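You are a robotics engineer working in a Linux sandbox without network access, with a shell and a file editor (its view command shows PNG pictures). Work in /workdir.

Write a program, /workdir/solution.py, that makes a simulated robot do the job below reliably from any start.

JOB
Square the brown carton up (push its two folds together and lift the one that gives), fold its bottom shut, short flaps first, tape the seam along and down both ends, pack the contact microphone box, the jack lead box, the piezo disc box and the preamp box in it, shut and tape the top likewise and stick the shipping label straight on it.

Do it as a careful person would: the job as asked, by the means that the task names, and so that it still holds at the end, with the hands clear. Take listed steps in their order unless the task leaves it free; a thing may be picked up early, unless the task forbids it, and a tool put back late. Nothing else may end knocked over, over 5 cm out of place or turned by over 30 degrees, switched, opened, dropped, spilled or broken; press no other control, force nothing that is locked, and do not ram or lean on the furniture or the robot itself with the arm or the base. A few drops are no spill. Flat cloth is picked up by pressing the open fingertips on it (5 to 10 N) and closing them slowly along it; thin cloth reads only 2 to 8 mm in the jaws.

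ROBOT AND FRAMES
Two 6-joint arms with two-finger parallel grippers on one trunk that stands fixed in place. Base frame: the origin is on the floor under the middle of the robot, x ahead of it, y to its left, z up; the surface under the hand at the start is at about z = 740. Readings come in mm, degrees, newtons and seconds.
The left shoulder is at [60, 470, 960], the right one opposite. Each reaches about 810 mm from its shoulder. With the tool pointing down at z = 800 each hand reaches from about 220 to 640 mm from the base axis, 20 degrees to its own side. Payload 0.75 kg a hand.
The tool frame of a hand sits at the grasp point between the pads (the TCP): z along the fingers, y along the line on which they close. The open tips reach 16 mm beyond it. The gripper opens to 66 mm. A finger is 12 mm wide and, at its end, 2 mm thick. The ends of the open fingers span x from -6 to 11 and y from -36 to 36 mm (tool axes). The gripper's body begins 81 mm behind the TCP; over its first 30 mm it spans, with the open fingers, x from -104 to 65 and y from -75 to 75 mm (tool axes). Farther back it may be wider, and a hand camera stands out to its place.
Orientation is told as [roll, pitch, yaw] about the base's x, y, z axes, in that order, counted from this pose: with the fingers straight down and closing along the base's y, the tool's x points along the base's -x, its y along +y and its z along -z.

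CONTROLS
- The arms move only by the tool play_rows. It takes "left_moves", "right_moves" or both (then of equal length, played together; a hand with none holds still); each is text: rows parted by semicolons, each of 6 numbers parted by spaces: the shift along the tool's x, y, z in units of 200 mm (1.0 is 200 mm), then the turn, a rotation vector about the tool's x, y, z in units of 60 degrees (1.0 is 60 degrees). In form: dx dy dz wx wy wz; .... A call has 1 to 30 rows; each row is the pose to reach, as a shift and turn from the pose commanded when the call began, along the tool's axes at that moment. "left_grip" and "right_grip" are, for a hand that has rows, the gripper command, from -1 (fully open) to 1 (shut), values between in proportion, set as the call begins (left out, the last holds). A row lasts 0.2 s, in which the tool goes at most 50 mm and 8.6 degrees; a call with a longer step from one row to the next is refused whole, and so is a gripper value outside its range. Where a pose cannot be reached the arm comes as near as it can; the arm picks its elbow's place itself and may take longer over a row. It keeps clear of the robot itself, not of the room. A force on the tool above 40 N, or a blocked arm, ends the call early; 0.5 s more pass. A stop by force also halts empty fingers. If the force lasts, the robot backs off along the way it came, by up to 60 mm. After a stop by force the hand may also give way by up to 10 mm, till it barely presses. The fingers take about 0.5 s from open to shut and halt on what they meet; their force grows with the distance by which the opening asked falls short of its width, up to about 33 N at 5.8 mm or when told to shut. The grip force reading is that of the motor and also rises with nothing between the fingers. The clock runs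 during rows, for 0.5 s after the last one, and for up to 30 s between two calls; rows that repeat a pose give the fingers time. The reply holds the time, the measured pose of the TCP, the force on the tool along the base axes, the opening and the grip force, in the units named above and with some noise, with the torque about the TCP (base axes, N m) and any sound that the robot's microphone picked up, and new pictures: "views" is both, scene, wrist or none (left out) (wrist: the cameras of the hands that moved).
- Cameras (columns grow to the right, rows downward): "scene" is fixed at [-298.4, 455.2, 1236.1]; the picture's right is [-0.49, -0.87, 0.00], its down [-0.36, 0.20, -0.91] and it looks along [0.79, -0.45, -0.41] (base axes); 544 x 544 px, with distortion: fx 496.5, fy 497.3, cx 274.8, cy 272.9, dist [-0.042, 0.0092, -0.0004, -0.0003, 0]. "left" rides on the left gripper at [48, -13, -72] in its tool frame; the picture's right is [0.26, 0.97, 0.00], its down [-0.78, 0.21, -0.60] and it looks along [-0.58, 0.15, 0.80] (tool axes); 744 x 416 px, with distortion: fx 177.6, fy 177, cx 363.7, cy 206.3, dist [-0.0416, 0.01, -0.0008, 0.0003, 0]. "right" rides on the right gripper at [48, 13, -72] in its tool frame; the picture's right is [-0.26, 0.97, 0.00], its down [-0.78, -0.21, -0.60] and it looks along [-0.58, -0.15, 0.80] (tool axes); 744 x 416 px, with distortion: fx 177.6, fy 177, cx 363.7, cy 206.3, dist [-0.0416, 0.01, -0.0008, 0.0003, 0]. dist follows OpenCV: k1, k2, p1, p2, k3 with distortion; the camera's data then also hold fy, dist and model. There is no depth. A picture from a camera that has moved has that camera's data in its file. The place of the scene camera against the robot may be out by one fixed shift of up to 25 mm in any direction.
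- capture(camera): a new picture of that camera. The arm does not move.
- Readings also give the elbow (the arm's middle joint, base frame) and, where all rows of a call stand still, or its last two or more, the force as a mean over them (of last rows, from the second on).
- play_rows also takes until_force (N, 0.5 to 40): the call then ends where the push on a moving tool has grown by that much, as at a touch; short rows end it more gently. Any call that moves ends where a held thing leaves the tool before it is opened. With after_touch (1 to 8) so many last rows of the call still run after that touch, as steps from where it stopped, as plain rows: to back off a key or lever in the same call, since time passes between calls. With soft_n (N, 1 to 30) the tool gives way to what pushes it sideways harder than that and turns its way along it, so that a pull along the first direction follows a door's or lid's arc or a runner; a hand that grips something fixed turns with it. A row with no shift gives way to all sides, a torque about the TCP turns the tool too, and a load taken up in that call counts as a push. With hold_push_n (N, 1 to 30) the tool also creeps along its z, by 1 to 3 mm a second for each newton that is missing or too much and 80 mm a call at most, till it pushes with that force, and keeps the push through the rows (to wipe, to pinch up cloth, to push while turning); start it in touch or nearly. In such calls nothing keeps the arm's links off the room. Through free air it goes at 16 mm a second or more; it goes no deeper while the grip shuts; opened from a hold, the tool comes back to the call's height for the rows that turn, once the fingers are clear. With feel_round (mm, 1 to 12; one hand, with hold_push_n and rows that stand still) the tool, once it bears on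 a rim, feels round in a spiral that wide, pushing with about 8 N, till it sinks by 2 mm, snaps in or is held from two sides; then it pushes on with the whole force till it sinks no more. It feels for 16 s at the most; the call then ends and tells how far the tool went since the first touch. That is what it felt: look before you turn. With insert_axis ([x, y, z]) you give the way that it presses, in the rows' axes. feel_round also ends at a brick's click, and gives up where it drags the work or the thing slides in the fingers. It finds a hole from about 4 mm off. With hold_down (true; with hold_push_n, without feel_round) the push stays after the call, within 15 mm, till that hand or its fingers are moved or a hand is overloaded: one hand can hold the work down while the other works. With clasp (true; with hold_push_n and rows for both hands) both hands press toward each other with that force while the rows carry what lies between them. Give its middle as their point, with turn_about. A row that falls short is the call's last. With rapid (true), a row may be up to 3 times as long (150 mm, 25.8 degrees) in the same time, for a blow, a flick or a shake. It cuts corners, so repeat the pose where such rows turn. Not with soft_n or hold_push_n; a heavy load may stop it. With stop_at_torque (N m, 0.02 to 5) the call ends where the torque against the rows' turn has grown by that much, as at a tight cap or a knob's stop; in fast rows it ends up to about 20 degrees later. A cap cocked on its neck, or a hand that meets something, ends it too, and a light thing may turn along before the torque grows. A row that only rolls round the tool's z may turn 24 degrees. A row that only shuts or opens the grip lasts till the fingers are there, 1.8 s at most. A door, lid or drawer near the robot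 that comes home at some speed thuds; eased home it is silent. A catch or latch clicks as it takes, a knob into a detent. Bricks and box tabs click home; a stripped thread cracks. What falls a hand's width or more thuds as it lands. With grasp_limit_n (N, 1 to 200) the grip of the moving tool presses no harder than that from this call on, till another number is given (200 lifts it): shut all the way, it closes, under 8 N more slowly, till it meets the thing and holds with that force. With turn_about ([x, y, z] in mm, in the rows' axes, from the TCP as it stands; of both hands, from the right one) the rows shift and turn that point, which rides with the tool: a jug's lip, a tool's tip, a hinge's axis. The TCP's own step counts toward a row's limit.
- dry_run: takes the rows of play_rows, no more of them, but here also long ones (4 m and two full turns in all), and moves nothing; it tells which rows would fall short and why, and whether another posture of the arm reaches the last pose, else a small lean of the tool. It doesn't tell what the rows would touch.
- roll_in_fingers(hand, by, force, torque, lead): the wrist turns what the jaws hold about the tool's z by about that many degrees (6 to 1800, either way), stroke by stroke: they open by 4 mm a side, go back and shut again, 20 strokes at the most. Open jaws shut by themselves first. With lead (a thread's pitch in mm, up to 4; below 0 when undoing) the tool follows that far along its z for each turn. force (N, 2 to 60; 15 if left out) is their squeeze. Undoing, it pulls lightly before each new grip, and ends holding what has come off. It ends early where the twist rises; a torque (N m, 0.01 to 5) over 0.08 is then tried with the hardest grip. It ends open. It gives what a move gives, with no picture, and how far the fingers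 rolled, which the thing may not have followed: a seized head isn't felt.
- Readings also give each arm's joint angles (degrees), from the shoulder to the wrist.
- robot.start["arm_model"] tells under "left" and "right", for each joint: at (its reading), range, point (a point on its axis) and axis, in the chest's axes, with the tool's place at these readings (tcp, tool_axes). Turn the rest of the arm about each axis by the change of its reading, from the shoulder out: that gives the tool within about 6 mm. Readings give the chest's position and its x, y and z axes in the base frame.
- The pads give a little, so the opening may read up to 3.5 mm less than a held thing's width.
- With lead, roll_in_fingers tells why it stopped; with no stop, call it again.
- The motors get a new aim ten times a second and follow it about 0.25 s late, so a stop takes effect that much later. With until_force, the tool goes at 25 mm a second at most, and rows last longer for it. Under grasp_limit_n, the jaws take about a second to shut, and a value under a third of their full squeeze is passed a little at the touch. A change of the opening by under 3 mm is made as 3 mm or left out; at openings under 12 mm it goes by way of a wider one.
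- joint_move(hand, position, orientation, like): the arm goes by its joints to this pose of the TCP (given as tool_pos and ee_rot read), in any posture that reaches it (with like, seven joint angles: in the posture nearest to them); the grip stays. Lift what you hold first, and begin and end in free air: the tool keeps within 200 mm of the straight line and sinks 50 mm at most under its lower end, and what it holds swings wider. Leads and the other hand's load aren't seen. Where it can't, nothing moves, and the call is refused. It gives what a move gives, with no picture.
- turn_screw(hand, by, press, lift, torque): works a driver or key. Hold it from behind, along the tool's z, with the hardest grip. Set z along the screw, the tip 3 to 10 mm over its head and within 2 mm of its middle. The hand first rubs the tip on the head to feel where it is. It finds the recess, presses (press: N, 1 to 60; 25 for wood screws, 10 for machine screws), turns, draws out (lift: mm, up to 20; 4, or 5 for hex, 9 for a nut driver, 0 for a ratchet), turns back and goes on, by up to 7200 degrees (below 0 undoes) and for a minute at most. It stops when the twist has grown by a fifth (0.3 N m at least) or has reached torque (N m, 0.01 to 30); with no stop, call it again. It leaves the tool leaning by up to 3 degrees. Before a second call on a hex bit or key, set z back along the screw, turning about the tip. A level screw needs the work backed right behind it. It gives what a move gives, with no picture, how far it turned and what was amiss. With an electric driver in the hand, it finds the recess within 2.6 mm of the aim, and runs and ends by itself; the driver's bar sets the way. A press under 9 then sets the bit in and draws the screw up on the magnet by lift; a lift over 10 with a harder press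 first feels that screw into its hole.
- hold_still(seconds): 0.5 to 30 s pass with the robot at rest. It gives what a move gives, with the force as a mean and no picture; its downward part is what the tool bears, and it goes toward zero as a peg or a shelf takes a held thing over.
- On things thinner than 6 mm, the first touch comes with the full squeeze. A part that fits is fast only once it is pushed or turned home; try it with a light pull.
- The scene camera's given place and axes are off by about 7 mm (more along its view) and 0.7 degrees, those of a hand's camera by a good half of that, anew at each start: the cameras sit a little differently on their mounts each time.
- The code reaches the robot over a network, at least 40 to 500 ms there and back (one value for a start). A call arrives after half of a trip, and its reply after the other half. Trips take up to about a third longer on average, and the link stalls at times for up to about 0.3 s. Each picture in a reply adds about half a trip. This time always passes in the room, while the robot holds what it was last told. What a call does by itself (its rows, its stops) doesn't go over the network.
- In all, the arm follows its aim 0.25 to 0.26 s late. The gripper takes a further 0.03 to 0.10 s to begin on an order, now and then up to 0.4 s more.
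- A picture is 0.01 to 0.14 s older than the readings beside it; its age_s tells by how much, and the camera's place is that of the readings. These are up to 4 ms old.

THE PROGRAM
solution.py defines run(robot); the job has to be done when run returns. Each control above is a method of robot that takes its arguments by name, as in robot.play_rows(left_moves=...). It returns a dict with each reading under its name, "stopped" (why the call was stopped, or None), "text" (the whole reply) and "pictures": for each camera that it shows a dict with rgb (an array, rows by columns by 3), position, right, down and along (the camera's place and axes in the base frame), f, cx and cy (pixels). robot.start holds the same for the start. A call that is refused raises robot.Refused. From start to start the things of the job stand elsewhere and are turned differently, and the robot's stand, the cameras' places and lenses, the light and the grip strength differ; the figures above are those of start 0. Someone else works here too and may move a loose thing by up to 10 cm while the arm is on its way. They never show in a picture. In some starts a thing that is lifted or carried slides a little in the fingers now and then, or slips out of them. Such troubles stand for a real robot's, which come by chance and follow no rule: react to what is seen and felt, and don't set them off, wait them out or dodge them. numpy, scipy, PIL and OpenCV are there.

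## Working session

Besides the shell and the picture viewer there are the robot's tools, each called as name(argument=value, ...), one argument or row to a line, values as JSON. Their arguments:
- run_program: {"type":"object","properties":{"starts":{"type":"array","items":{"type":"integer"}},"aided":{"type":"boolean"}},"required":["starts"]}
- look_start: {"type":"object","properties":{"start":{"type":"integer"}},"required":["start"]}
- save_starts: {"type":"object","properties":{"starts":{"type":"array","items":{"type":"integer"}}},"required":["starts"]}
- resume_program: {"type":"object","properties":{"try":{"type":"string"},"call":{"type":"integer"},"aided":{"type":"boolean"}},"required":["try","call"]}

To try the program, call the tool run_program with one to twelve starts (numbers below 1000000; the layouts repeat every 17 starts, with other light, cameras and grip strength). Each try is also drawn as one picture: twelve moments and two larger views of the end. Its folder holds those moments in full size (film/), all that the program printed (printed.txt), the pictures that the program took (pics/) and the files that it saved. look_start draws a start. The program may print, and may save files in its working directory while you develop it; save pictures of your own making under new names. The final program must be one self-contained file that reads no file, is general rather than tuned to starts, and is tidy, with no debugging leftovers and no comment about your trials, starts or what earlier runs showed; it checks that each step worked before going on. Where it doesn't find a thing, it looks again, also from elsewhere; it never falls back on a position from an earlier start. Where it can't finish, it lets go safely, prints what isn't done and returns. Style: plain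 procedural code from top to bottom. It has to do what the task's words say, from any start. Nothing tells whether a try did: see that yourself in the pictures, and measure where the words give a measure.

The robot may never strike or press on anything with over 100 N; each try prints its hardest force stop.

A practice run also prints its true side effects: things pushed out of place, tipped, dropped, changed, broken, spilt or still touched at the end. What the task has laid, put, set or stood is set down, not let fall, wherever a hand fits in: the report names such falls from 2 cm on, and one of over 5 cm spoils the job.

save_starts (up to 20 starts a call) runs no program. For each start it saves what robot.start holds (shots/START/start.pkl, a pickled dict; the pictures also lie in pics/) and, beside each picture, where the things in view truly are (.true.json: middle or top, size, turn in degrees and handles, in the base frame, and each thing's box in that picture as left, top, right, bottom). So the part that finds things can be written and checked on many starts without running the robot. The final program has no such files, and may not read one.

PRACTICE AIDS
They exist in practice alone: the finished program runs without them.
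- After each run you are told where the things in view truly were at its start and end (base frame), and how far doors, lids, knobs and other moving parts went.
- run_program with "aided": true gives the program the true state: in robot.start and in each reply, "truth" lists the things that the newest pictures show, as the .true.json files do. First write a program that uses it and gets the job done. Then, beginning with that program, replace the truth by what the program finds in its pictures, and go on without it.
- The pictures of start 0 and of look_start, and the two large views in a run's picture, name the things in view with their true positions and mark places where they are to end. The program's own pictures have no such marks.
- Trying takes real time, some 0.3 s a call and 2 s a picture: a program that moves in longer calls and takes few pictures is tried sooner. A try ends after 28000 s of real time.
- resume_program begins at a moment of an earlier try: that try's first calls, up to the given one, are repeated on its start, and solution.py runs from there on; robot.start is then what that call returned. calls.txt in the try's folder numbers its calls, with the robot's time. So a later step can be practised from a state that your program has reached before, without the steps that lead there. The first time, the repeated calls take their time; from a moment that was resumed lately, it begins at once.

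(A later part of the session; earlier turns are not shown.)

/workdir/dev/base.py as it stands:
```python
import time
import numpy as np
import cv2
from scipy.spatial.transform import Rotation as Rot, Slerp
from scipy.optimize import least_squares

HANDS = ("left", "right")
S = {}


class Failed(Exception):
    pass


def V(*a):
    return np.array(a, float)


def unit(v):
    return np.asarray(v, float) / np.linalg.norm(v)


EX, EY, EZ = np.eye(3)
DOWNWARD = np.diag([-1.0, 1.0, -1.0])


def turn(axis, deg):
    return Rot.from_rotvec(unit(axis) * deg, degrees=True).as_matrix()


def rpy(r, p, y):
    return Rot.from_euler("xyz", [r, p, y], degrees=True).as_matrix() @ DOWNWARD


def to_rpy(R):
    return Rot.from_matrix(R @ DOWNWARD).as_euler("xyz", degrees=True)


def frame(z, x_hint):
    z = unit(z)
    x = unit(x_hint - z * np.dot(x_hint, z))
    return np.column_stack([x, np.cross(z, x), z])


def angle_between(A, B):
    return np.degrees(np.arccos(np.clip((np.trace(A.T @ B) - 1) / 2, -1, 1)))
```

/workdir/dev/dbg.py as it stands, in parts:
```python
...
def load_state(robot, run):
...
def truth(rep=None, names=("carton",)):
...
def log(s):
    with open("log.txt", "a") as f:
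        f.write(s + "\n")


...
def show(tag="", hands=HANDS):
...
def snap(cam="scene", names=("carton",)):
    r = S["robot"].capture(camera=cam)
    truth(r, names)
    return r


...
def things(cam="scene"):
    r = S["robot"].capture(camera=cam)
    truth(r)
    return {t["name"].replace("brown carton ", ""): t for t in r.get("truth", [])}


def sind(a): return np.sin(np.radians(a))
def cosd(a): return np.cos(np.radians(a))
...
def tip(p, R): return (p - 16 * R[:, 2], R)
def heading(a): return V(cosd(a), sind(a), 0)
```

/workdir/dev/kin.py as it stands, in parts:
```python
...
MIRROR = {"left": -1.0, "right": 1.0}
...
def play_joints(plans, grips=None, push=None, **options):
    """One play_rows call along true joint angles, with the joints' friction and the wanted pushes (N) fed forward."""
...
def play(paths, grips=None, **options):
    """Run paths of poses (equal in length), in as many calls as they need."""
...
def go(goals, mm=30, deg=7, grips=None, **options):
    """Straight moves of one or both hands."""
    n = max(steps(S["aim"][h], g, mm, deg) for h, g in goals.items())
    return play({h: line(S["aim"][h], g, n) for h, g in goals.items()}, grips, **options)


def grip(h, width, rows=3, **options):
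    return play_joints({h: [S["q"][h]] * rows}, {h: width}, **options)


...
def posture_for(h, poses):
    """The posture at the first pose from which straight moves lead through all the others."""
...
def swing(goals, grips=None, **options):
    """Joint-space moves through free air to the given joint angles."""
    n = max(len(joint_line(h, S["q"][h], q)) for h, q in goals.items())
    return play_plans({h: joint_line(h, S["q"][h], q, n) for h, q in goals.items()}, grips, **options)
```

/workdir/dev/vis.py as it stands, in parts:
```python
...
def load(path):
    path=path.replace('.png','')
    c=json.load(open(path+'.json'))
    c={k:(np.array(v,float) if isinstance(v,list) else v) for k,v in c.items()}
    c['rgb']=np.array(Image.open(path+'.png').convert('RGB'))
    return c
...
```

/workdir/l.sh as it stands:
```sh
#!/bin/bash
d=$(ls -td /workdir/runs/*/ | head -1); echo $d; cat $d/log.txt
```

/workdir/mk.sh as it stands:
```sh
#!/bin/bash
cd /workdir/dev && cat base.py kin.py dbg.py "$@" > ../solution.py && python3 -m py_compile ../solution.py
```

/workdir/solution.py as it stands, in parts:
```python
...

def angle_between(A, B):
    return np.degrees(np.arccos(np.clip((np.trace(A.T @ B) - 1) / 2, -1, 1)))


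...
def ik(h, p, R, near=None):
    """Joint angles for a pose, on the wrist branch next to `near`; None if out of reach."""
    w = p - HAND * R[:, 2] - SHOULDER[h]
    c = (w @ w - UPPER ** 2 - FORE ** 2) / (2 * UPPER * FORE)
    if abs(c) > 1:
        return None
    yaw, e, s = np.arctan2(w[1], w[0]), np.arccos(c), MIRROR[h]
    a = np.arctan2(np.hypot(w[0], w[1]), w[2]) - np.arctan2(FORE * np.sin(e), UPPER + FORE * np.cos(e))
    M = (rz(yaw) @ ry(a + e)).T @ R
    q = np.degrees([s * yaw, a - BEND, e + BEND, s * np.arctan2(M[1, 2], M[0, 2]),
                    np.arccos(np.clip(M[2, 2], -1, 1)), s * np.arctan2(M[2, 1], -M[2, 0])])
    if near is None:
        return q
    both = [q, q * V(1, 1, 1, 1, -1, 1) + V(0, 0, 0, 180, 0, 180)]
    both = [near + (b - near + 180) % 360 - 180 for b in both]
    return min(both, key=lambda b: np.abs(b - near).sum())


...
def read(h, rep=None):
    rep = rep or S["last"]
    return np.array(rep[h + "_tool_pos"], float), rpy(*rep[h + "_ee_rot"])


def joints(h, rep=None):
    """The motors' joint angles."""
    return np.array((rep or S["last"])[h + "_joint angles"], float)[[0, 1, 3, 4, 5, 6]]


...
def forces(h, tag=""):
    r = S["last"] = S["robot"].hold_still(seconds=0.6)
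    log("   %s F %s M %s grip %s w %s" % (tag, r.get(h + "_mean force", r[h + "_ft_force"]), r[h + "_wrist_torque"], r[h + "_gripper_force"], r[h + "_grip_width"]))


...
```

View /workdir/runs/032_start2/film.png

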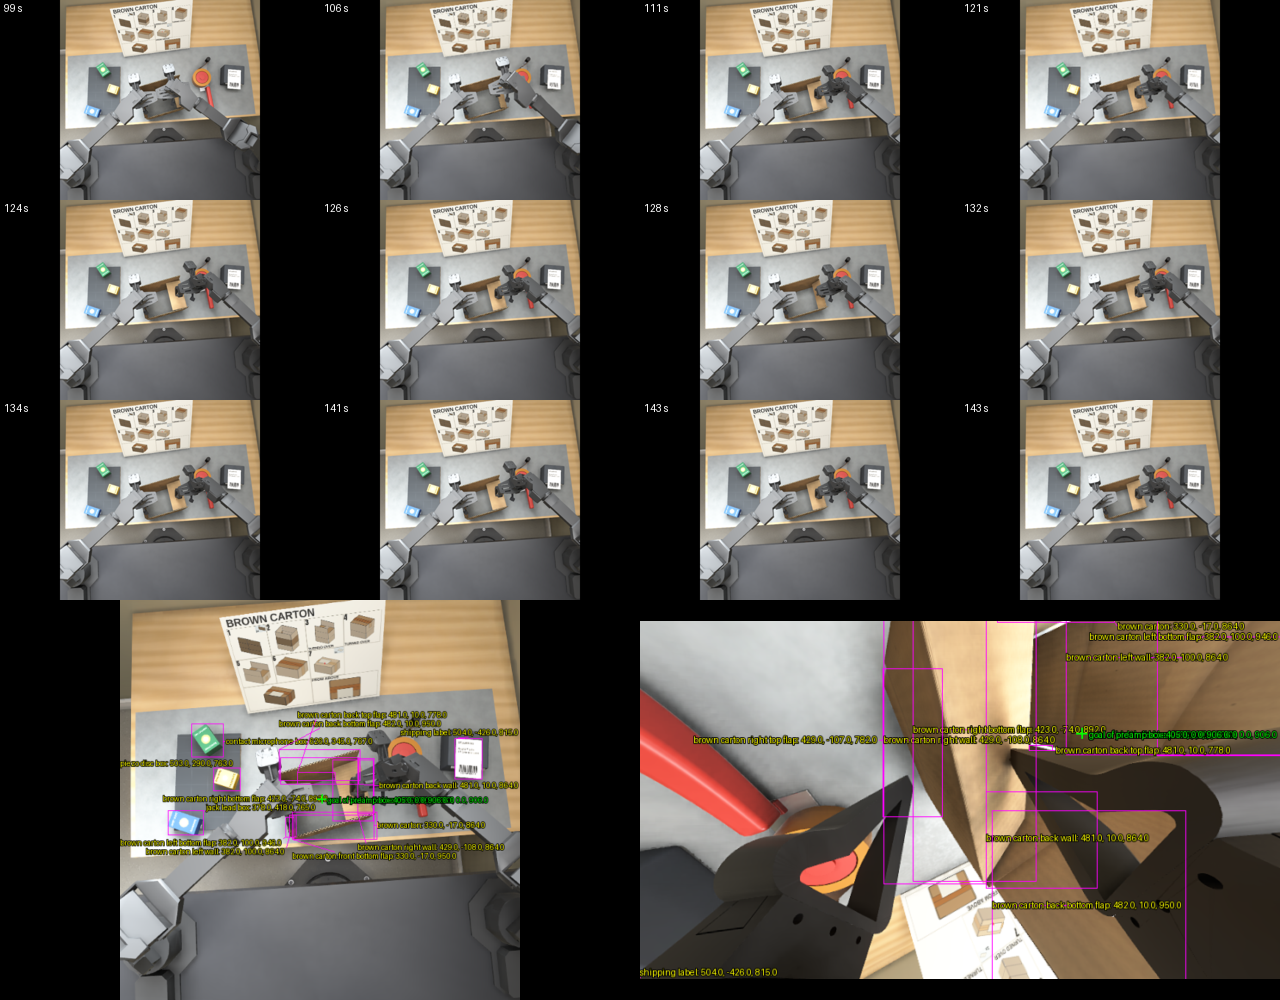

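```bash
cd /workdir/dev; cat e17.py e18.py; cat > e21.py <<'EOF'
def finger(c, w, which, a, r, width, lean, xdir):
    f, n = EZ * cosd(a) - w * sind(a), w * cosd(a) + EZ * sind(a)
    up, side = EZ * cosd(lean) + w * sind(lean), w * cosd(lean) - EZ * sind(lean)
    return (c + 105 * w + r * f + 4 * n - which * side * width / 2 + 16 * up, frame(-up, xdir))

def arc(h, c, w, which, keys, xdir, n=6, **kw):
    keys = np.array(keys, float)
    ps = [finger(c, w, which, *(keys[k - 1] + (keys[k] - keys[k - 1]) * t), xdir) for k in range(1, len(keys)) for t in np.linspace(0, 1, n + 1)[1:]]
    play({h: ps}, views="scene", **kw); show("arc %s" % keys[-1], [h]); truth()

def run(robot):
    load_state(robot, "032_start2")
    c, u, xd = V(404, -4, 908), heading(102), heading(192)
    arc("right", c, -u, -1, [(50, 60, 66, 25), (90, 46, 66, 25), (120, 40, 66, 25)], xd, n=4)
    go({"right": finger(c, -u, -1, 138, 36, 32, 22, xd)}, mm=3)
    grip("right", 32, views="scene"); show("pinch"); truth()
    grip("left", 66)
    p, R = S["aim"]["left"]
    go({"left": (p + V(0, 0, 40), R)}, mm=15)
    go({"left": finger(c, u, -1, -12, 95, 66, 25, xd)}, mm=15)
    arc("left", c, u, -1, [(-12, 95, 66, 25), (-12, 58, 66, 25), (25, 52, 66, 25), (90, 46, 66, 25), (120, 40, 66, 25)], xd, n=5)
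    go({"left": finger(c, u, -1, 138, 36, 32, 22, xd)}, mm=3)
    grip("left", 32, views="scene"); show("pinch"); truth()
    path = {h: [] for h in HANDS}
    for t in np.linspace(0, 1, 13)[1:]:
        phi = 102 + 33 * t
        cc = c + V(-4, -26, 0) * t + V(0, 0, 5 * min(1, 5 * t, 5 - 5 * t))
        for h in HANDS:
            path[h].append(finger(cc, -MIRROR[h] * heading(phi), -1, 138, 36, 32, 22, heading(phi + 90)))
    play(path, views="scene"); show("yaw"); truth()
    c, u, xd = V(400, -30, 908), heading(135), heading(225)
    play_joints({h: [S["q"][h]] * 3 for h in HANDS}, {h: 66 for h in HANDS})
    for key in [(110, 42, 66, 25), (70, 50, 66, 25), (30, 85, 66, 25)]:
        go({h: finger(c, -MIRROR[h] * u, -1, *key, xd) for h in HANDS}, mm=10)
    snap(); show("off")
    robot.hold_still(seconds=10)
    T = things()
    log(str({k: v["centre"] for k, v in T.items() if "wall" in k}))
EOF
cd ..; ./mk.sh e21.py
```

```text
def run(robot):
    load_state(robot, "026_start2")
    phi = 100
    def fork(h, a, r, width, lean=0):
        s = -MIRROR[h]
        w = s * heading(phi)
        f, n = EZ * cosd(a) - w * sind(a), w * cosd(a) + EZ * sind(a)
        up, side = EZ * cosd(lean) - w * sind(lean), w * cosd(lean) + EZ * sind(lean)
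        return (V(400, -10, 908) + 103 * w + r * f + 3 * n - side * width / 2 + 16 * up, frame(-up, heading(phi + 90)))
    grip("right", 50)
    for a, lean in ((0, 0), (6, 0), (12, 0), (20, 0), (35, 0), (60, 0), (90, 0)):
        go({"right": fork("right", a, 55, 50, lean)}, mm=4, views="scene"); show("a %s" % (a,), ["right"]); truth()
    p, R = S["aim"]["right"]
    go({"right": (p + V(0, -10, 80), R)}, mm=8, views="scene"); show("off"); truth()
    robot.hold_still(seconds=10); snap()
def run(robot):
    load_state(robot, "029_start2")
    c, w = V(403, -7, 908), -heading(102)
    p, R = S["aim"]["right"]
    go({"right": (p + 60 * w + V(0, 0, 30), R)}, mm=8)
    go({"right": (p + 70 * w + V(0, 0, 100), R)}, mm=12, views="scene"); show("off"); truth()
    def fold(w, a, r, pitch, off=4):
        f, n = EZ * cosd(a) - w * sind(a), w * cosd(a) + EZ * sind(a)
        R = frame(-w * cosd(pitch) - EZ * sind(pitch), w)
        return tip(c + 105 * w + r * f + off * n, R)
    swing({"right": posture_for("right", [fold(w, 0, 90, 50, 10), fold(w, 135, 40, 65)])}, grips={"right": 0}); show("out")
    def arc(keys):
        keys = np.array(keys, float)
        ps = [fold(w, *(keys[k - 1] + (keys[k] - keys[k - 1]) * t)) for k in range(1, len(keys)) for t in np.linspace(0, 1, 7)[1:]]
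        play({"right": ps}, views="scene"); show("arc %s" % keys[-1], ["right"]); truth()
    arc([(0, 90, 50, 10), (30, 55, 50, 4), (90, 50, 52, 4), (110, 48, 60, 4)])
    arc([(110, 48, 60, 4), (50, 50, 52, 4)])
    arc([(50, 50, 52, 4), (90, 50, 52, 4), (135, 42, 65, 4)])
    arc([(135, 42, 65, 4), (70, 42, 60, 10)])
    robot.hold_still(seconds=15); snap()
```

resume_program(
  try="032_start2",
  call=62,
  aided=true,
)

```text
start 2: the program ran to its end; ended at 161 s after 17 calls; force stops 0; side effects: none; picture: runs/033_start2/film.png
truly, at the start (base frame, mm): contact microphone box middle [626.0, 345.0, 767.0], turned 122.0 degrees; brown carton inside top [432.0, 85.0, 818.0], turned -90.0 degrees; jack lead box middle [378.0, 418.0, 765.0], turned 158.0 degrees; piezo disc box middle [503.0, 290.0, 763.0], turned -22.0 degrees; preamp box middle [370.0, 242.0, 762.0], turned 78.0 degrees; shipping label middle [504.0, -426.0, 815.0], turned -98.0 degrees; brown carton back bottom flap middle [388.0, -65.0, 751.0], turned to 0.0 degrees (shut 90.0, open 0.0); brown carton front bottom flap middle [388.0, 85.0, 742.0], turned to 0.0 degrees (shut 90.0, open 0.0); brown carton left bottom flap middle [392.0, 115.0, 748.0], turned to 0.0 degrees (shut 90.0, open 0.0); order board middle [503.0, 354.0, 744.0], turned -93.0 degrees; brown carton back wall middle [475.0, -65.0, 751.0], turned to 178.0 degrees (shut 90.0, open 0.0); brown carton left wall middle [475.0, 115.0, 748.0], turned to 2.0 degrees (shut 90.0, open 0.0); brown carton left top flap middle [557.0, 115.0, 748.0], turned to 0.0 degrees (shut 90.0, open 0.0); brown carton back top flap middle [561.0, -65.0, 751.0], turned to 0.0 degrees (shut 90.0, open 0.0);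 brown carton front top flap middle [561.0, 85.0, 742.0], turned to 0.0 degrees (shut 90.0, open 0.0); red tape gun middle [498.0, -258.0, 769.0], turned 6.0 degrees
truly, at the end (base frame, mm): brown carton middle [344.0, -78.0, 864.0], turned -45.0 degrees; contact microphone box middle [626.0, 345.0, 767.0], turned 122.0 degrees; brown carton inside top [397.0, -24.0, 906.0], turned -45.0 degrees; jack lead box middle [378.0, 418.0, 765.0], turned 158.0 degrees; piezo disc box middle [503.0, 290.0, 763.0], turned -22.0 degrees; preamp box middle [365.0, 241.0, 762.0], turned 78.0 degrees; shipping label middle [504.0, -426.0, 815.0], turned -98.0 degrees; brown carton left bottom flap middle [349.0, 22.0, 918.0], turned to 75.0 degrees (shut 90.0, open 0.0); brown carton right bottom flap middle [450.0, -73.0, 913.0], turned to 83.1 degrees (shut 90.0, open 0.0); brown carton right wall middle [476.0, -101.0, 864.0], turned to 87.4 degrees (shut 90.0, open 0.0); brown carton left wall middle [324.0, 49.0, 864.0], turned to 87.4 degrees (shut 90.0, open 0.0); brown carton front bottom flap middle [344.0, -78.0, 950.0], turned to -0.2 degrees (shut 90.0, open 0.0); brown carton back bottom flap middle [457.0, 27.0, 950.0], turned to -1.1 degrees (shut 90.0, open 0.0); brown carton back wall middle [456.0, 26.0, 864.0], turned to 92.6 degrees (shut 90.0, open 0.0); brown carton right top flap middle [475.0, -101.0, 782.0], turned to 0.9 degrees (shut 90.0, open 0.0); brown carton left top flap middle [323.0, 50.0, 782.0], turned to -1.2 degrees (shut 90.0, open 0.0)
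truly, parts that move: brown carton back bottom flap turns from 90 (shut) to 0 (open) degrees: 0 at the start, -1.1 to 0 on the way, -1.1 at the end; brown carton front bottom flap turns from 90 (shut) to 0 (open) degrees: 0 at the start, -0.2 to 0 on the way, -0.2 at the end; brown carton left bottom flap turns from 90 (shut) to 0 (open) degrees: 0 at the start, -0.2 to 130.9 on the way, 75 at the end; brown carton back wall turns from 90 (shut) to 0 (open) degrees: 178 at the start, 92 to 178 on the way, 92.6 at the end; brown carton left wall turns from 90 (shut) to 0 (open) degrees: 2 at the start, 2 to 88 on the way, 87.4 at the end; brown carton left top flap turns from 90 (shut) to 0 (open) degrees: 0 at the start, -1.2 to 0 on the way, -1.2 at the end; brown carton back top flap turns from 90 (shut) to 0 (open) degrees: 0 at the start, -0.2 to 0.6 on the way, 0.6 at the end; brown carton front top flap turns from 90 (shut) to 0 (open) degrees: 0 at the start, 0 to 1.4 on the way, 1.4 at the end
state /workdir/runs/032_start2/state_00123.6.pkl time 123.6
```

```bash
cd /workdir; ./l.sh
```

```text
/workdir/runs/033_start2/
arc [120.  40.  66.  25.] t=125.9  | r [423,-102,893] off [-2,5,1] F [2,3,4] w 65.9
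   truth: Kb=-1 Kt=1 Kw=92 brown carton [328, -19, 864] yaw -78.0 tilt 90 fb=-0 lb=0 lw=88 rb=109 rt=1 rw=88
pinch t=128.6  | l [384,96,970] off [2,3,-6] F [1,-1,0] w 2.4 | r [425,-102,892] off [1,-1,-1] F [-2,-3,0] w 32.7
   truth: Kb=-1 Kt=1 Kw=93 brown carton [329, -17, 865] yaw -77.0 tilt 90 fb=-0 lb=2 lw=87 rb=133 rt=1 rw=87
arc [120.  40.  66.  25.] t=137.7  | l [383,96,894] off [0,-3,2] F [3,-4,5] w 65.9
   truth: Kb=-1 Kw=92 brown carton [327, -16, 864] yaw -77.0 tilt 90 fb=-0 lb=108 lt=-1 lw=88 rb=132 rt=1 rw=88
pinch t=140.5  | l [385,93,893] off [1,1,0] F [-4,4,2] w 31.3 | r [425,-100,892] off [0,1,-1] F [-1,-1,2] w 32.4
   truth: Kb=-1 Kw=92 brown carton [328, -17, 864] yaw -76.0 tilt 90 fb=-0 lb=131 lt=-1 lw=88 rb=132 rt=1 rw=88
   !! stopped in row 12 (right hand): the held thing left the tool; the commanded pose is now the measured one
   !! stopped in row 12 (right hand): the held thing left the tool; the commanded pose is now the measured one
yaw t=144.5 stopped in row 12 (right hand): the held thing left the tool; the comm | l [335,43,894] off [0,0,0] F [-1,3,0] w 31.6 | r [470,-99,897] off [0,0,0] F [-2,-1,2] w 31.9
   truth: Kb=-1 Kw=92 brown carton [345, -79, 864] yaw -45.0 tilt 90 fb=-0 lb=129 lt=-1 lw=88 rb=126 rt=1 rw=88
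   truth: Kb=-1 Kw=93 brown carton [344, -78, 864] yaw -45.0 tilt 90 fb=-0 lb=75 lt=-1 lw=87 rb=83 rt=1 rw=87
off t=149.8  | l [327,43,981] off [-1,0,-4] F [1,-2,-4] w 65.6 | r [473,-102,985] off [0,0,0] F [-14,-7,-4] w 65.9
   truth: Kb=-1 Kw=93 brown carton [344, -78, 864] yaw -45.0 tilt 90 fb=-0 lb=75 lt=-1 lw=87 rb=83 rt=1 rw=87
{'right wall': [476.0, -101.0, 864.0], 'left wall': [324.0, 49.0, 864.0], 'back wall': [456.0, 26.0, 864.0]}
```

```bash
cd /workdir/dev; cat >> dbg.py <<'EOF'


def carton_now(T):
    """Centre of the walls, and long axis' heading, from the truth."""
    W = {k: np.array(v["centre"]) for k, v in T.items() if k.endswith("wall") or k == "brown carton"}
    log("   walls " + str({k: v.astype(int).tolist() for k, v in W.items()}))
EOF
cat > e22.py <<'EOF'
def run(robot):
    load_state(robot, "033_start2")
    c, u, v = V(400, -26, 912), heading(135), heading(45)
    def on_flap(w, a, r, off=2):
        return c + 76.75 * w + r * (EZ * cosd(a) - w * sind(a)) + off * (w * cosd(a) + EZ * sind(a))
    RR = frame(v - EZ, -v)
    RL = frame(-EZ * cosd(25) - u * sind(25), u)
    def right(a, r, off=2): return tip(on_flap(-v, a, r, off + 4) - 30 * u, RR)
    def left(a, r, off=2): return tip(on_flap(v, a, r, off) + 25 * u - 33 * v + 2.5 * EZ, RL)
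    go({h: (S["aim"][h][0] + V(0, 0, 50), S["aim"][h][1]) for h in HANDS})
    swing({"left": posture_for("left", [left(-5, 110), left(-5, 55), left(90, 44)]),
           "right": posture_for("right", [right(-8, 110), right(-8, 55), right(90, 50)])}); show("swung")
    log(str({h: S["q"][h].round() for h in HANDS}))
    go({"left": left(-8, 55), "right": right(-8, 55)}, mm=12, views="both"); show("at"); truth()
    keys = np.array([(-8, 55, -8, 55), (12, 55, 25, 55), (22, 55, 55, 52), (28, 53, 90, 48), (60, 48, 90, 48), (90, 44, 90, 48)], float)
    for k in range(1, len(keys)):
        ks = [keys[k - 1] + (keys[k] - keys[k - 1]) * t for t in np.linspace(0, 1, 7)[1:]]
        play({"left": [left(*k[:2]) for k in ks], "right": [right(*k[2:]) for k in ks]}, views="scene"); show("k%d" % k); truth()
    play_joints({"left": [S["q"]["left"]] * 4}, push={"left": V(0, 0, -12)}); show("press"); 
    p, R = S["aim"]["right"]
    go({"right": (p - 70 * v + V(0, 0, 70), R)}, mm=15, views="both"); show("off"); truth()
    carton_now(things())
EOF
cd ..; ./mk.sh e22.py; tail -3 runs/033_start2/calls.txt
```

```text
77 149.8 s capture
78 160.5 s hold_still
79 160.6 s capture
```

resume_program(
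  try="033_start2",
  call=77,
  aided=true,
)

```text
start 2: the program crashed; ended at 150 s after 0 calls; force stops 0; side effects: none; picture: runs/034_start2/film.png
truly, at the start (base frame, mm): contact microphone box middle [626.0, 345.0, 767.0], turned 122.0 degrees; brown carton inside top [432.0, 85.0, 818.0], turned -90.0 degrees; jack lead box middle [378.0, 418.0, 765.0], turned 158.0 degrees; piezo disc box middle [503.0, 290.0, 763.0], turned -22.0 degrees; preamp box middle [370.0, 242.0, 762.0], turned 78.0 degrees; shipping label middle [504.0, -426.0, 815.0], turned -98.0 degrees; brown carton back bottom flap middle [388.0, -65.0, 751.0], turned to 0.0 degrees (shut 90.0, open 0.0); brown carton front bottom flap middle [388.0, 85.0, 742.0], turned to 0.0 degrees (shut 90.0, open 0.0); brown carton left bottom flap middle [392.0, 115.0, 748.0], turned to 0.0 degrees (shut 90.0, open 0.0); order board middle [503.0, 354.0, 744.0], turned -93.0 degrees; brown carton back wall middle [475.0, -65.0, 751.0], turned to 178.0 degrees (shut 90.0, open 0.0); brown carton left wall middle [475.0, 115.0, 748.0], turned to 2.0 degrees (shut 90.0, open 0.0); brown carton left top flap middle [557.0, 115.0, 748.0], turned to 0.0 degrees (shut 90.0, open 0.0); brown carton back top flap middle [561.0, -65.0, 751.0], turned to 0.0 degrees (shut 90.0, open 0.0); brown carton front top flap middle [561.0, 85.0, 742.0], turned to 0.0 degrees (shut 90.0, open 0.0); red tape gun middle [498.0, -258.0, 769.0], turned 6.0 degrees
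truly, at the end (base frame, mm): brown carton middle [344.0, -78.0, 864.0], turned -45.0 degrees; contact microphone box middle [626.0, 345.0, 767.0], turned 122.0 degrees; brown carton inside top [397.0, -24.0, 906.0], turned -45.0 degrees; jack lead box middle [378.0, 418.0, 765.0], turned 158.0 degrees; piezo disc box middle [503.0, 290.0, 763.0], turned -22.0 degrees; preamp box middle [365.0, 241.0, 762.0], turned 78.0 degrees; shipping label middle [504.0, -426.0, 815.0], turned -98.0 degrees; brown carton left bottom flap middle [349.0, 22.0, 918.0], turned to 75.0 degrees (shut 90.0, open 0.0); brown carton right bottom flap middle [450.0, -73.0, 913.0], turned to 83.1 degrees (shut 90.0, open 0.0); brown carton left wall middle [324.0, 49.0, 864.0], turned to 87.4 degrees (shut 90.0, open 0.0); brown carton right wall middle [476.0, -101.0, 864.0], turned to 87.4 degrees (shut 90.0, open 0.0); brown carton front bottom flap middle [344.0, -78.0, 950.0], turned to -0.2 degrees (shut 90.0, open 0.0); brown carton back bottom flap middle [457.0, 27.0, 950.0], turned to -1.1 degrees (shut 90.0, open 0.0); brown carton back wall middle [456.0, 26.0, 864.0], turned to 92.6 degrees (shut 90.0, open 0.0); brown carton left top flap middle [323.0, 50.0, 782.0], turned to -1.2 degrees (shut 90.0, open 0.0); brown carton right top flap middle [475.0, -101.0, 782.0], turned to 0.9 degrees (shut 90.0, open 0.0)
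truly, parts that move: brown carton back bottom flap turns from 90 (shut) to 0 (open) degrees: 0 at the start, -1.1 to 0 on the way, -1.1 at the end; brown carton front bottom flap turns from 90 (shut) to 0 (open) degrees: 0 at the start, -0.2 to 0 on the way, -0.2 at the end; brown carton left bottom flap turns from 90 (shut) to 0 (open) degrees: 0 at the start, 0 to 130.9 on the way, 75 at the end; brown carton back wall turns from 90 (shut) to 0 (open) degrees: 178 at the start, 92 to 178 on the way, 92.6 at the end; brown carton left wall turns from 90 (shut) to 0 (open) degrees: 2 at the start, 2 to 88 on the way, 87.4 at the end; brown carton left top flap turns from 90 (shut) to 0 (open) degrees: 0 at the start, -1.2 to 0 on the way, -1.2 at the end; brown carton back top flap turns from 90 (shut) to 0 (open) degrees: 0 at the start, 0 to 0.6 on the way, 0.6 at the end; brown carton front top flap turns from 90 (shut) to 0 (open) degrees: 0 at the start, 0 to 0 on the way, 0 at the end
state /workdir/runs/033_start2/state_00149.8.pkl time 149.8
Traceback (most recent call last):
  File "solution.py", line 381, in run
    go({h: (S["aim"][h][0] + V(0, 0, 50), S["aim"][h][1]) for h in HANDS})
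    ~~^^^^^^^^^^^^^^^^^^^^^^^^^^^^^^^^^^^^^^^^^^^^^^^^^^^^^^^^^^^^^^^^^^^^
  File "solution.py", line 215, in go
    return play({h: line(S["aim"][h], g, n) for h, g in goals.items()}, grips, **options)
  File "solution.py", line 197, in play
    raise Failed("the %s arm cannot reach %s" % (h, np.round(paths[h][-1][0])))
<run_path>.Failed: the right arm cannot reach [ 473. -103. 1034.]
```

```bash
cd /workdir; ./l.sh
```

```text
/workdir/runs/034_start2/cat: /workdir/runs/034_start2//log.txt: No such file or directory
```

```bash
cd /workdir/dev; cat > mock.py <<'EOF'
"""Kinematic dry run of solution.py: python3 mock.py RUN TIME  (or: START)"""
import sys, os, pickle, glob, runpy, numpy as np
os.makedirs("/tmp/mock", exist_ok=True); os.chdir("/tmp/mock")
for f in glob.glob("*"):
    if os.path.isfile(f): os.remove(f)
G = runpy.run_path("/workdir/solution.py")
fk, ik, Rot, to_rpy, HANDS = (G[k] for k in ("fk", "ik", "Rot", "to_rpy", "HANDS"))
from scipy.spatial import cKDTree
def box(x0, x1, y0, y1, z0, z1, s=8):
    g = [np.linspace(a, b, max(2, int((b - a) / s) + 1)) for a, b in ((x0, x1), (y0, y1), (z0, z1))]
    return np.stack(np.meshgrid(*g), -1).reshape(-1, 3)
def hand_points(w):
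    P = [box(-20, 20, -75, 75, -111, -81), box(-104, -62, -21, 21, -130, -81), box(-65, -20, -15, 15, -115, -100),
         box(25, 65, -32, 32, -100, -60), box(-35, 35, -35, 35, -200, -111)]
    for s in (-1, 1):
        for z in np.arange(16, -82, -8):
            d = 16 - z
            a, b = sorted((s * w / 2, s * min(75, w / 2 + 2 + 0.5 * min(d, 60))))
            P.append(box(-6, 6 + 0.32 * min(d, 70), a, b, z, z + 0.1))
    return np.vstack(P)
class Mock:
    class Refused(Exception): pass
    def __init__(s, q, t, cmd=None):
        s.q, s.t, s.w, s.calls = q, t, {h: 66.0 for h in HANDS}, 0
        s.cmd = cmd or {h: fk(h, q[h]) for h in HANDS}
        s.start = s.rep()
    def rep(s):
        r = dict(time_s=s.t, stopped=None, text="", truth=[], pictures={})
        for h in HANDS:
            p, R = fk(h, s.q[h])
            r.update({h + "_tool_pos": p.tolist(), h + "_ee_rot": to_rpy(R).tolist(), h + "_joint angles": np.insert(s.q[h], 2, 0).tolist(),
                      h + "_ft_force": [0, 0, 0], h + "_wrist_torque": [0, 0, 0], h + "_grip_width": s.w[h], h + "_gripper_force": 0})
        return r
    def play_rows(s, **k):
        s.calls += 1
        rows = {h: np.array([[float(v) for v in r.split()] for r in k[h + "_moves"].split(";")]) for h in HANDS if h + "_moves" in k}
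        base = dict(s.cmd); worst = (1e9, 0); n = len(next(iter(rows.values())))
        for h in rows:
            if h + "_grip" in k: s.w[h] = 33 * (1 - k[h + "_grip"])
        P = {h: hand_points(s.w[h]) for h in HANDS}
        for i in range(n):
            for h, R in rows.items():
                p0, R0 = base[h]
                pose = (p0 + R0 @ R[i, :3] * 200, R0 @ Rot.from_rotvec(R[i, 3:] * 60, degrees=True).as_matrix())
                mm, deg = np.linalg.norm(pose[0] - s.cmd[h][0]), G["angle_between"](pose[1], s.cmd[h][1])
                if mm > 50 or deg > 8.6: print("call", s.calls, h, "row", i, "too long", round(mm), round(deg, 1))
                s.cmd[h] = pose
                q = ik(h, *pose, s.q[h])
                if q is None: print("call", s.calls, h, "row", i, "out of reach")
                else: s.q[h] = q
            W = {h: s.cmd[h][0] + P[h] @ s.cmd[h][1].T for h in HANDS}
            d = cKDTree(W["left"]).query(W["right"])[0].min()
            worst = min(worst, (d, i))
            for h in rows:
                if W[h][:, 2].min() < 735: print("call", s.calls, h, "row", i, "below table", W[h][:, 2].min().round())
        if worst[0] < 25: print("call", s.calls, "hands within %.0f mm at row %d" % worst)
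        s.t += 0.2 * n + 0.6
        return s.rep()
    def hold_still(s, seconds): s.t += seconds; return s.rep()
    def capture(s, camera): return s.rep()
if len(sys.argv) > 2:
    f = min(glob.glob("/workdir/runs/%s*/state_*.pkl" % sys.argv[1]), key=lambda f: abs(float(f.split("_")[-1][:-4]) - float(sys.argv[2])))
    st = pickle.load(open(f, "rb"))
    robot = Mock({h: st["q"][h] - st["offset"][h] for h in HANDS}, float(f.split("_")[-1][:-4]), dict(st["cmd"]))
else:
    st = pickle.load(open("/workdir/shots/%s/start.pkl" % sys.argv[1], "rb"))
    robot = Mock({h: np.array(st[h + "_joint angles"], float)[[0, 1, 3, 4, 5, 6]] for h in HANDS}, 0.0)
    robot.start = st
G["run"](robot)
print("mock ok:", robot.calls, "calls, t=%.0f" % robot.t)
EOF
sed -i 's/    go({h: (S\["aim"\]\[h\]\[0\] + V(0, 0, 50), S\["aim"\]\[h\]\[1\]) for h in HANDS})/    go({h: (S["aim"][h][0] + V(-25, -MIRROR[h] * 30, 45), S["aim"][h][1]) for h in HANDS})/' e22.py; cd ..; ./mk.sh e22.py; python3 dev/mock.py 033 149.8 2>&1 | tail; grep '{' /tmp/mock/log.txt
```

```text
state /workdir/runs/033_start2/state_00149.8.pkl time 149.8
call 6 hands within 20 mm at row 2
call 7 hands within 4 mm at row 5
call 8 hands within 2 mm at row 4
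call 9 hands within 3 mm at row 1
call 10 hands within 22 mm at row 0
mock ok: 10 calls, t=168
{'left': array([52., 24., 64., -3., 67.,  7.]), 'right': array([ 53.,  -7., 115., -12.,  28.,  17.])}
   walls {}
```

```bash
cd /workdir; sed -i 's/- 30 \* u, RR/- 45 * u, RR/; s/+ 25 \* u - 33/+ 30 * u - 33/; s/RR = frame(v - EZ, -v)/RR = frame(v * cosd(38) - EZ * sind(38), -v)/' dev/e22.py; ./mk.sh e22.py; python3 dev/mock.py 033 149.8 2>&1 | tail; grep '{' /tmp/mock/log.txt
```

```text
state /workdir/runs/033_start2/state_00149.8.pkl time 149.8
call 7 hands within 22 mm at row 5
call 8 hands within 16 mm at row 2
call 9 hands within 20 mm at row 0
mock ok: 10 calls, t=168
{'left': array([52., 23., 65., -3., 67.,  7.]), 'right': array([ 51.,  -9., 122., -16.,  17.,  19.])}
   walls {}
```

resume_program(
  try="033_start2",
  call=77,
  aided=true,
)

```text
start 2: the program ran to its end; ended at 169 s after 11 calls; force stops 0; side effects: pk carton back is still touched; pk carton left bottom is still touched; pk carton front bottom is still touched; pk carton back bottom is still touched; picture: runs/035_start2/film.png
truly, at the start (base frame, mm): contact microphone box middle [626.0, 345.0, 767.0], turned 122.0 degrees; brown carton inside top [432.0, 85.0, 818.0], turned -90.0 degrees; jack lead box middle [378.0, 418.0, 765.0], turned 158.0 degrees; piezo disc box middle [503.0, 290.0, 763.0], turned -22.0 degrees; preamp box middle [370.0, 242.0, 762.0], turned 78.0 degrees; shipping label middle [504.0, -426.0, 815.0], turned -98.0 degrees; brown carton back bottom flap middle [388.0, -65.0, 751.0], turned to 0.0 degrees (shut 90.0, open 0.0); brown carton front bottom flap middle [388.0, 85.0, 742.0], turned to 0.0 degrees (shut 90.0, open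 0.0); brown carton left bottom flap middle [392.0, 115.0, 748.0], turned to 0.0 degrees (shut 90.0, open 0.0); order board middle [503.0, 354.0, 744.0], turned -93.0 degrees; brown carton back wall middle [475.0, -65.0, 751.0], turned to 178.0 degrees (shut 90.0, open 0.0); brown carton left wall middle [475.0, 115.0, 748.0], turned to 2.0 degrees (shut 90.0, open 0.0); brown carton left top flap middle [557.0, 115.0, 748.0], turned to 0.0 degrees (shut 90.0, open 0.0); brown carton back top flap middle [561.0, -65.0, 751.0], turned to 0.0 degrees (shut 90.0, open 0.0); brown carton front top flap middle [561.0, 85.0, 742.0], turned to 0.0 degrees (shut 90.0, open 0.0); red tape gun middle [498.0, -258.0, 769.0], turned 6.0 degrees
truly, at the end (base frame, mm): brown carton middle [352.0, -112.0, 867.0], turned -35.0 degrees; contact microphone box middle [626.0, 345.0, 767.0], turned 122.0 degrees; brown carton inside top [395.0, -48.0, 909.0], turned -35.0 degrees; jack lead box middle [378.0, 418.0, 765.0], turned 158.0 degrees; piezo disc box middle [503.0, 290.0, 763.0], turned -22.0 degrees; preamp box middle [365.0, 241.0, 762.0], turned 78.0 degrees; shipping label middle [504.0, -426.0, 815.0], turned -98.0 degrees; brown carton front bottom flap middle [351.0, -109.0, 953.0], turned to 2.3 degrees (shut 90.0, open 0.0); brown carton left bottom flap middle [339.0, -11.0, 905.0], turned to 95.2 degrees (shut 90.0, open 0.0); brown carton back bottom flap middle [439.0, 12.0, 953.0], turned to 4.0 degrees (shut 90.0, open 0.0); brown carton back wall middle [443.0, 12.0, 867.0], turned to 91.7 degrees (shut 90.0, open 0.0); brown carton left wall middle [310.0, 11.0, 863.0], turned to 88.3 degrees (shut 90.0, open 0.0); brown carton right bottom flap middle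 [454.0, -87.0, 918.0], turned to 83.1 degrees (shut 90.0, open 0.0); brown carton back top flap middle [449.0, 15.0, 781.0], turned to -9.6 degrees (shut 90.0, open 0.0); brown carton right wall middle [486.0, -110.0, 871.0], turned to 88.3 degrees (shut 90.0, open 0.0); brown carton front top flap middle [356.0, -112.0, 781.0], turned to 2.5 degrees (shut 90.0, open 0.0)
truly, parts that move: brown carton back bottom flap turns from 90 (shut) to 0 (open) degrees: 0 at the start, -1.1 to 18 on the way, 4 at the end; brown carton front bottom flap turns from 90 (shut) to 0 (open) degrees: 0 at the start, -0.2 to 8.6 on the way, 2.3 at the end; brown carton left bottom flap turns from 90 (shut) to 0 (open) degrees: 0 at the start, 0 to 95.2 on the way, 95.2 at the end; brown carton back wall turns from 90 (shut) to 0 (open) degrees: 178 at the start, 90.7 to 178 on the way, 91.7 at the end; brown carton left wall turns from 90 (shut) to 0 (open) degrees: 2 at the start, 2 to 89.3 on the way, 88.3 at the end; brown carton left top flap turns from 90 (shut) to 0 (open) degrees: 0 at the start, -1.2 to 0 on the way, -1.2 at the end; brown carton back top flap turns from 90 (shut) to 0 (open) degrees: 0 at the start, -9.6 to 1 on the way, -9.6 at the end; brown carton front top flap turns from 90 (shut) to 0 (open) degrees: 0 at the start, -3.3 to 2.5 on the way, 2.5 at the end
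state /workdir/runs/033_start2/state_00149.8.pkl time 149.8
```

```bash
cd /workdir; ./l.sh
```

```text
/workdir/runs/035_start2/
swung t=154.1  | l [412,40,1037] off [-1,0,-1] F [-7,7,-4] w 65.6 | r [353,-136,1030] off [-1,0,0] F [5,5,2] w 65.9
{'left': array([52., 23., 65., -3., 67.,  7.]), 'right': array([ 51.,  -9., 122., -16.,  17.,  19.])}
at t=155.8  | l [413,39,979] off [1,1,-4] F [0,0,4] w 65.6 | r [358,-131,976] off [-1,0,1] F [-1,1,3] w 65.9
   truth: Kb=-1 Kt=0 Kw=93 brown carton [344, -78, 864] yaw -45.0 tilt 90 fb=-0 ft=1 lb=75 lw=87 rb=83 rw=87
k1 t=157.8  | l [408,33,981] off [10,9,-2] F [-4,11,-2] w 65.9 | r [380,-111,974] off [-1,-2,0] F [-5,-8,0] w 65.9
   truth: Kb=6 Kw=91 brown carton [383, -89, 864] yaw -32.0 tilt 90 fb=6 ft=1 lb=75 lt=-1 lw=89 rb=83 rw=89
k2 t=159.9  | l [417,39,980] off [26,21,-1] F [-1,14,-1] w 65.9 | r [400,-100,956] off [3,-6,-1] F [-10,-13,4] w 65.6
   truth: Kb=13 Kw=91 brown carton [405, -78, 864] yaw -29.0 tilt 90 fb=9 ft=-1 lb=75 lt=-1 lw=89 rb=83 rw=89
k3 t=161.8  | l [425,43,978] off [36,28,1] F [2,12,7] w 65.9 | r [405,-97,922] off [2,-10,-6] F [-7,-11,3] w 65.6
   truth: Kb=16 Kw=91 brown carton [411, -72, 864] yaw -29.0 tilt 90 fb=2 ft=-3 lb=76 lw=89 rb=83 rt=1 rw=89
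k4 t=163.7  | l [428,41,972] off [52,39,17] F [5,13,18] w 65.9 | r [405,-97,922] off [2,-10,-6] F [-7,-12,5] w 65.3
   truth: Kb=16 Kw=91 brown carton [411, -72, 864] yaw -29.0 tilt 90 fb=2 ft=-3 lb=76 lw=89 rb=84 rt=1 rw=89
k5 t=165.6  | l [433,40,962] off [60,40,31] F [3,19,24] w 66.2 | r [405,-97,922] off [2,-10,-5] F [-9,-14,8] w 65.3
   truth: Kb=18 Kt=1 Kw=91 brown carton [411, -72, 864] yaw -29.0 tilt 90 fb=2 ft=-3 lb=77 lw=89 rb=84 rw=89
press t=167.0  | l [436,47,941] off [62,47,10] F [10,14,25] w 66.2 | r [405,-97,922] off [2,-10,-5] F [-8,-13,8] w 65.3
off t=169.1  | l [387,14,922] off [13,14,-9] F [3,1,17] w 65.9 | r [353,-137,998] off [0,-1,0] F [5,6,-2] w 65.9
   truth: Kb=4 Kt=-10 Kw=92 brown carton [353, -112, 867] yaw -34.0 tilt 90 fb=2 ft=2 lb=95 lw=88 rb=83 rw=88
   truth: Kb=4 Kt=-10 Kw=92 brown carton [352, -112, 867] yaw -35.0 tilt 90 fb=2 ft=2 lb=95 lw=88 rb=83 rw=88
   walls {'brown carton': [352, -112, 867], 'back wall': [443, 12, 867], 'left wall': [310, 11, 863], 'right wall': [486, -110, 871]}
```

```bash
cd /workdir
cd dev; cat > e23.py <<'EOF'
def finger(c, w, which, a, r, width, lean, xdir):
    f, n = EZ * cosd(a) - w * sind(a), w * cosd(a) + EZ * sind(a)
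    up, side = EZ * cosd(lean) + w * sind(lean), w * cosd(lean) - EZ * sind(lean)
    return (c + 105 * w + r * f + 4 * n - which * side * width / 2 + 16 * up, frame(-up, xdir))

def run(robot):
    load_state(robot, "033_start2")
    c, u, xd = V(400, -26, 908), heading(135), heading(225)
    def to(key, hands=HANDS, **k): go({h: finger(c, -MIRROR[h] * u, -1, *key, xd) for h in hands}, mm=8, **k)
    def press(hands=HANDS, w=32):
        for key in [(60, 55, 66, 25), (90, 46, 66, 25), (120, 40, 66, 25), (138, 36, w, 22)]: to(key, hands)
        play_joints({h: [S["q"][h]] * 4 for h in hands}, {h: w for h in hands}); snap()
    def release(hands=HANDS):
        play_joints({h: [S["q"][h]] * 2 for h in hands}, {h: 66 for h in hands})
        for key in [(110, 42, 66, 25), (60, 55, 66, 25)]: to(key, hands)
        snap()
    press()
    for i in range(4):
        log("cycle"); release(["right"]); press(["right"])
    robot.hold_still(seconds=20); log("all"); snap(); release(); show("off")
    robot.hold_still(seconds=30); snap()
    press()
    for i in range(4): robot.hold_still(seconds=30)
    snap(); release(); show("off")
    robot.hold_still(seconds=30); snap()
EOF
cd ..; ./mk.sh e23.py; python3 dev/mock.py 033 149.8 2>&1 | tail -3
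```

```text
state /workdir/runs/033_start2/state_00149.8.pkl time 149.8
mock ok: 48 calls, t=406
```

resume_program(
  try="033_start2",
  call=77,
  aided=true,
)

```text
start 2: the program ran to its end; ended at 418 s after 71 calls; force stops 0; side effects: none; picture: runs/036_start2/film.png
truly, at the start (base frame, mm): contact microphone box middle [626.0, 345.0, 767.0], turned 122.0 degrees; brown carton inside top [432.0, 85.0, 818.0], turned -90.0 degrees; jack lead box middle [378.0, 418.0, 765.0], turned 158.0 degrees; piezo disc box middle [503.0, 290.0, 763.0], turned -22.0 degrees; preamp box middle [370.0, 242.0, 762.0], turned 78.0 degrees; shipping label middle [504.0, -426.0, 815.0], turned -98.0 degrees; brown carton back bottom flap middle [388.0, -65.0, 751.0], turned to 0.0 degrees (shut 90.0, open 0.0); brown carton front bottom flap middle [388.0, 85.0, 742.0], turned to 0.0 degrees (shut 90.0, open 0.0); brown carton left bottom flap middle [392.0, 115.0, 748.0], turned to 0.0 degrees (shut 90.0, open 0.0); order board middle [503.0, 354.0, 744.0], turned -93.0 degrees; brown carton back wall middle [475.0, -65.0, 751.0], turned to 178.0 degrees (shut 90.0, open 0.0); brown carton left wall middle [475.0, 115.0, 748.0], turned to 2.0 degrees (shut 90.0, open 0.0); brown carton left top flap middle [557.0, 115.0, 748.0], turned to 0.0 degrees (shut 90.0, open 0.0); brown carton back top flap middle [561.0, -65.0, 751.0], turned to 0.0 degrees (shut 90.0, open 0.0); brown carton front top flap middle [561.0, 85.0, 742.0], turned to 0.0 degrees (shut 90.0, open 0.0); red tape gun middle [498.0, -258.0, 769.0], turned 6.0 degrees
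truly, at the end (base frame, mm): brown carton middle [343.0, -78.0, 864.0], turned -44.0 degrees; contact microphone box middle [626.0, 345.0, 767.0], turned 122.0 degrees; brown carton inside top [396.0, -22.0, 906.0], turned -44.0 degrees; jack lead box middle [378.0, 418.0, 765.0], turned 158.0 degrees; piezo disc box middle [503.0, 290.0, 763.0], turned -22.0 degrees; preamp box middle [365.0, 241.0, 762.0], turned 78.0 degrees; shipping label middle [504.0, -426.0, 815.0], turned -98.0 degrees; brown carton left bottom flap middle [347.0, 22.0, 917.0], turned to 77.1 degrees (shut 90.0, open 0.0); brown carton right bottom flap middle [449.0, -71.0, 910.0], turned to 87.7 degrees (shut 90.0, open 0.0); brown carton right wall middle [475.0, -99.0, 864.0], turned to 87.4 degrees (shut 90.0, open 0.0); brown carton left wall middle [322.0, 49.0, 864.0], turned to 87.4 degrees (shut 90.0, open 0.0); brown carton back bottom flap middle [454.0, 29.0, 950.0], turned to -1.0 degrees (shut 90.0, open 0.0); brown carton front bottom flap middle [343.0, -78.0, 950.0], turned to -0.2 degrees (shut 90.0, open 0.0); brown carton back wall middle [454.0, 28.0, 864.0], turned to 92.6 degrees (shut 90.0, open 0.0); brown carton right top flap middle [475.0, -99.0, 782.0], turned to 0.9 degrees (shut 90.0, open 0.0); brown carton left top flap middle [321.0, 50.0, 782.0], turned to -1.1 degrees (shut 90.0, open 0.0)
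truly, parts that move: brown carton back bottom flap turns from 90 (shut) to 0 (open) degrees: 0 at the start, -1.1 to 0 on the way, -1 at the end; brown carton front bottom flap turns from 90 (shut) to 0 (open) degrees: 0 at the start, -0.2 to 0 on the way, -0.2 at the end; brown carton left bottom flap turns from 90 (shut) to 0 (open) degrees: 0 at the start, 0 to 130.5 on the way, 77.1 at the end; brown carton back wall turns from 90 (shut) to 0 (open) degrees: 178 at the start, 91.6 to 178 on the way, 92.6 at the end; brown carton left wall turns from 90 (shut) to 0 (open) degrees: 2 at the start, 2 to 88.4 on the way, 87.4 at the end; brown carton left top flap turns from 90 (shut) to 0 (open) degrees: 0 at the start, -1.2 to 0 on the way, -1.1 at the end; brown carton back top flap turns from 90 (shut) to 0 (open) degrees: 0 at the start, 0 to 0 on the way, 0 at the end; brown carton front top flap turns from 90 (shut) to 0 (open) degrees: 0 at the start, 0 to 0 on the way, 0 at the end
state /workdir/runs/033_start2/state_00149.8.pkl time 149.8
```

```bash
cd /workdir; ./l.sh | sed 's/brown carton//; s/tilt 90//'
```

```text
/workdir/runs/036_start2/
   truth: Kb=-1 Kw=92  [343, -80, 864] yaw -44.0  fb=-0 lb=129 lt=-1 lw=88 rb=139 rt=1 rw=88
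cycle
   truth: Kb=-1 Kw=92  [344, -80, 864] yaw -44.0  fb=-0 lb=129 lt=-1 lw=88 rb=84 rt=1 rw=88
   truth: Kb=-1 Kw=92  [344, -80, 864] yaw -44.0  fb=-0 lb=129 lt=-1 lw=88 rb=138 rt=1 rw=88
cycle
   truth: Kb=-1 Kw=92  [344, -80, 864] yaw -44.0  fb=-0 lb=129 lt=-1 lw=88 rb=84 rt=1 rw=88
   truth: Kb=-1 Kw=92  [344, -80, 864] yaw -44.0  fb=-0 lb=129 lt=-1 lw=88 rb=139 rt=1 rw=88
cycle
   truth: Kb=-1 Kw=92  [344, -80, 864] yaw -44.0  fb=-0 lb=129 lt=-1 lw=88 rb=84 rt=1 rw=88
   truth: Kb=-1 Kw=92  [344, -80, 864] yaw -44.0  fb=-0 lb=130 lt=-1 lw=88 rb=138 rt=1 rw=88
cycle
   truth: Kb=-1 Kw=92  [344, -80, 864] yaw -44.0  fb=-0 lb=130 lt=-1 lw=88 rb=84 rt=1 rw=88
   truth: Kb=-1 Kw=92  [344, -81, 864] yaw -44.0  fb=-0 lb=130 lt=-1 lw=88 rb=139 rt=1 rw=88
all
   truth: Kb=-1 Kw=92  [344, -81, 866] yaw -44.0  fb=-0 lb=130 lt=-1 lw=88 rb=139 rt=1 rw=88
   truth: Kb=-1 Kw=93  [345, -80, 864] yaw -44.0  fb=-0 lb=77 lt=-1 lw=87 rb=84 rt=1 rw=87
off t=223.6  | l [331,41,935] off [-1,-1,-4] F [0,-1,-5] w 65.6 | r [468,-92,940] off [0,2,1] F [-4,-3,-4] w 65.9
   truth: Kb=-1 Kw=93  [345, -80, 864] yaw -44.0  fb=-0 lb=77 lt=-1 lw=87 rb=84 rt=1 rw=87
   !! stopped in row 2 (right hand): the held thing left the tool; the commanded pose is now the measured one
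   !! stopped in row 2 (right hand): the held thing left the tool; the commanded pose is now the measured one
   truth: Kb=-1 Kw=93  [345, -81, 864] yaw -43.0  fb=-0 lb=126 lt=-1 lw=87 rb=139 rt=1 rw=87
   truth: Kb=-1 Kw=93  [345, -81, 864] yaw -43.0  fb=-0 lb=126 lt=-1 lw=87 rb=139 rt=1 rw=87
   truth: Kb=-1 Kw=93  [343, -78, 864] yaw -44.0  fb=-0 lb=77 lt=-1 lw=87 rb=88 rt=1 rw=87
off t=387.0  | l [331,42,935] off [-1,0,-5] F [1,-2,-5] w 65.6 | r [467,-93,934] off [-1,1,-6] F [2,0,-5] w 65.6
   truth: Kb=-1 Kw=93  [343, -78, 864] yaw -44.0  fb=-0 lb=77 lt=-1 lw=87 rb=88 rt=1 rw=87
```

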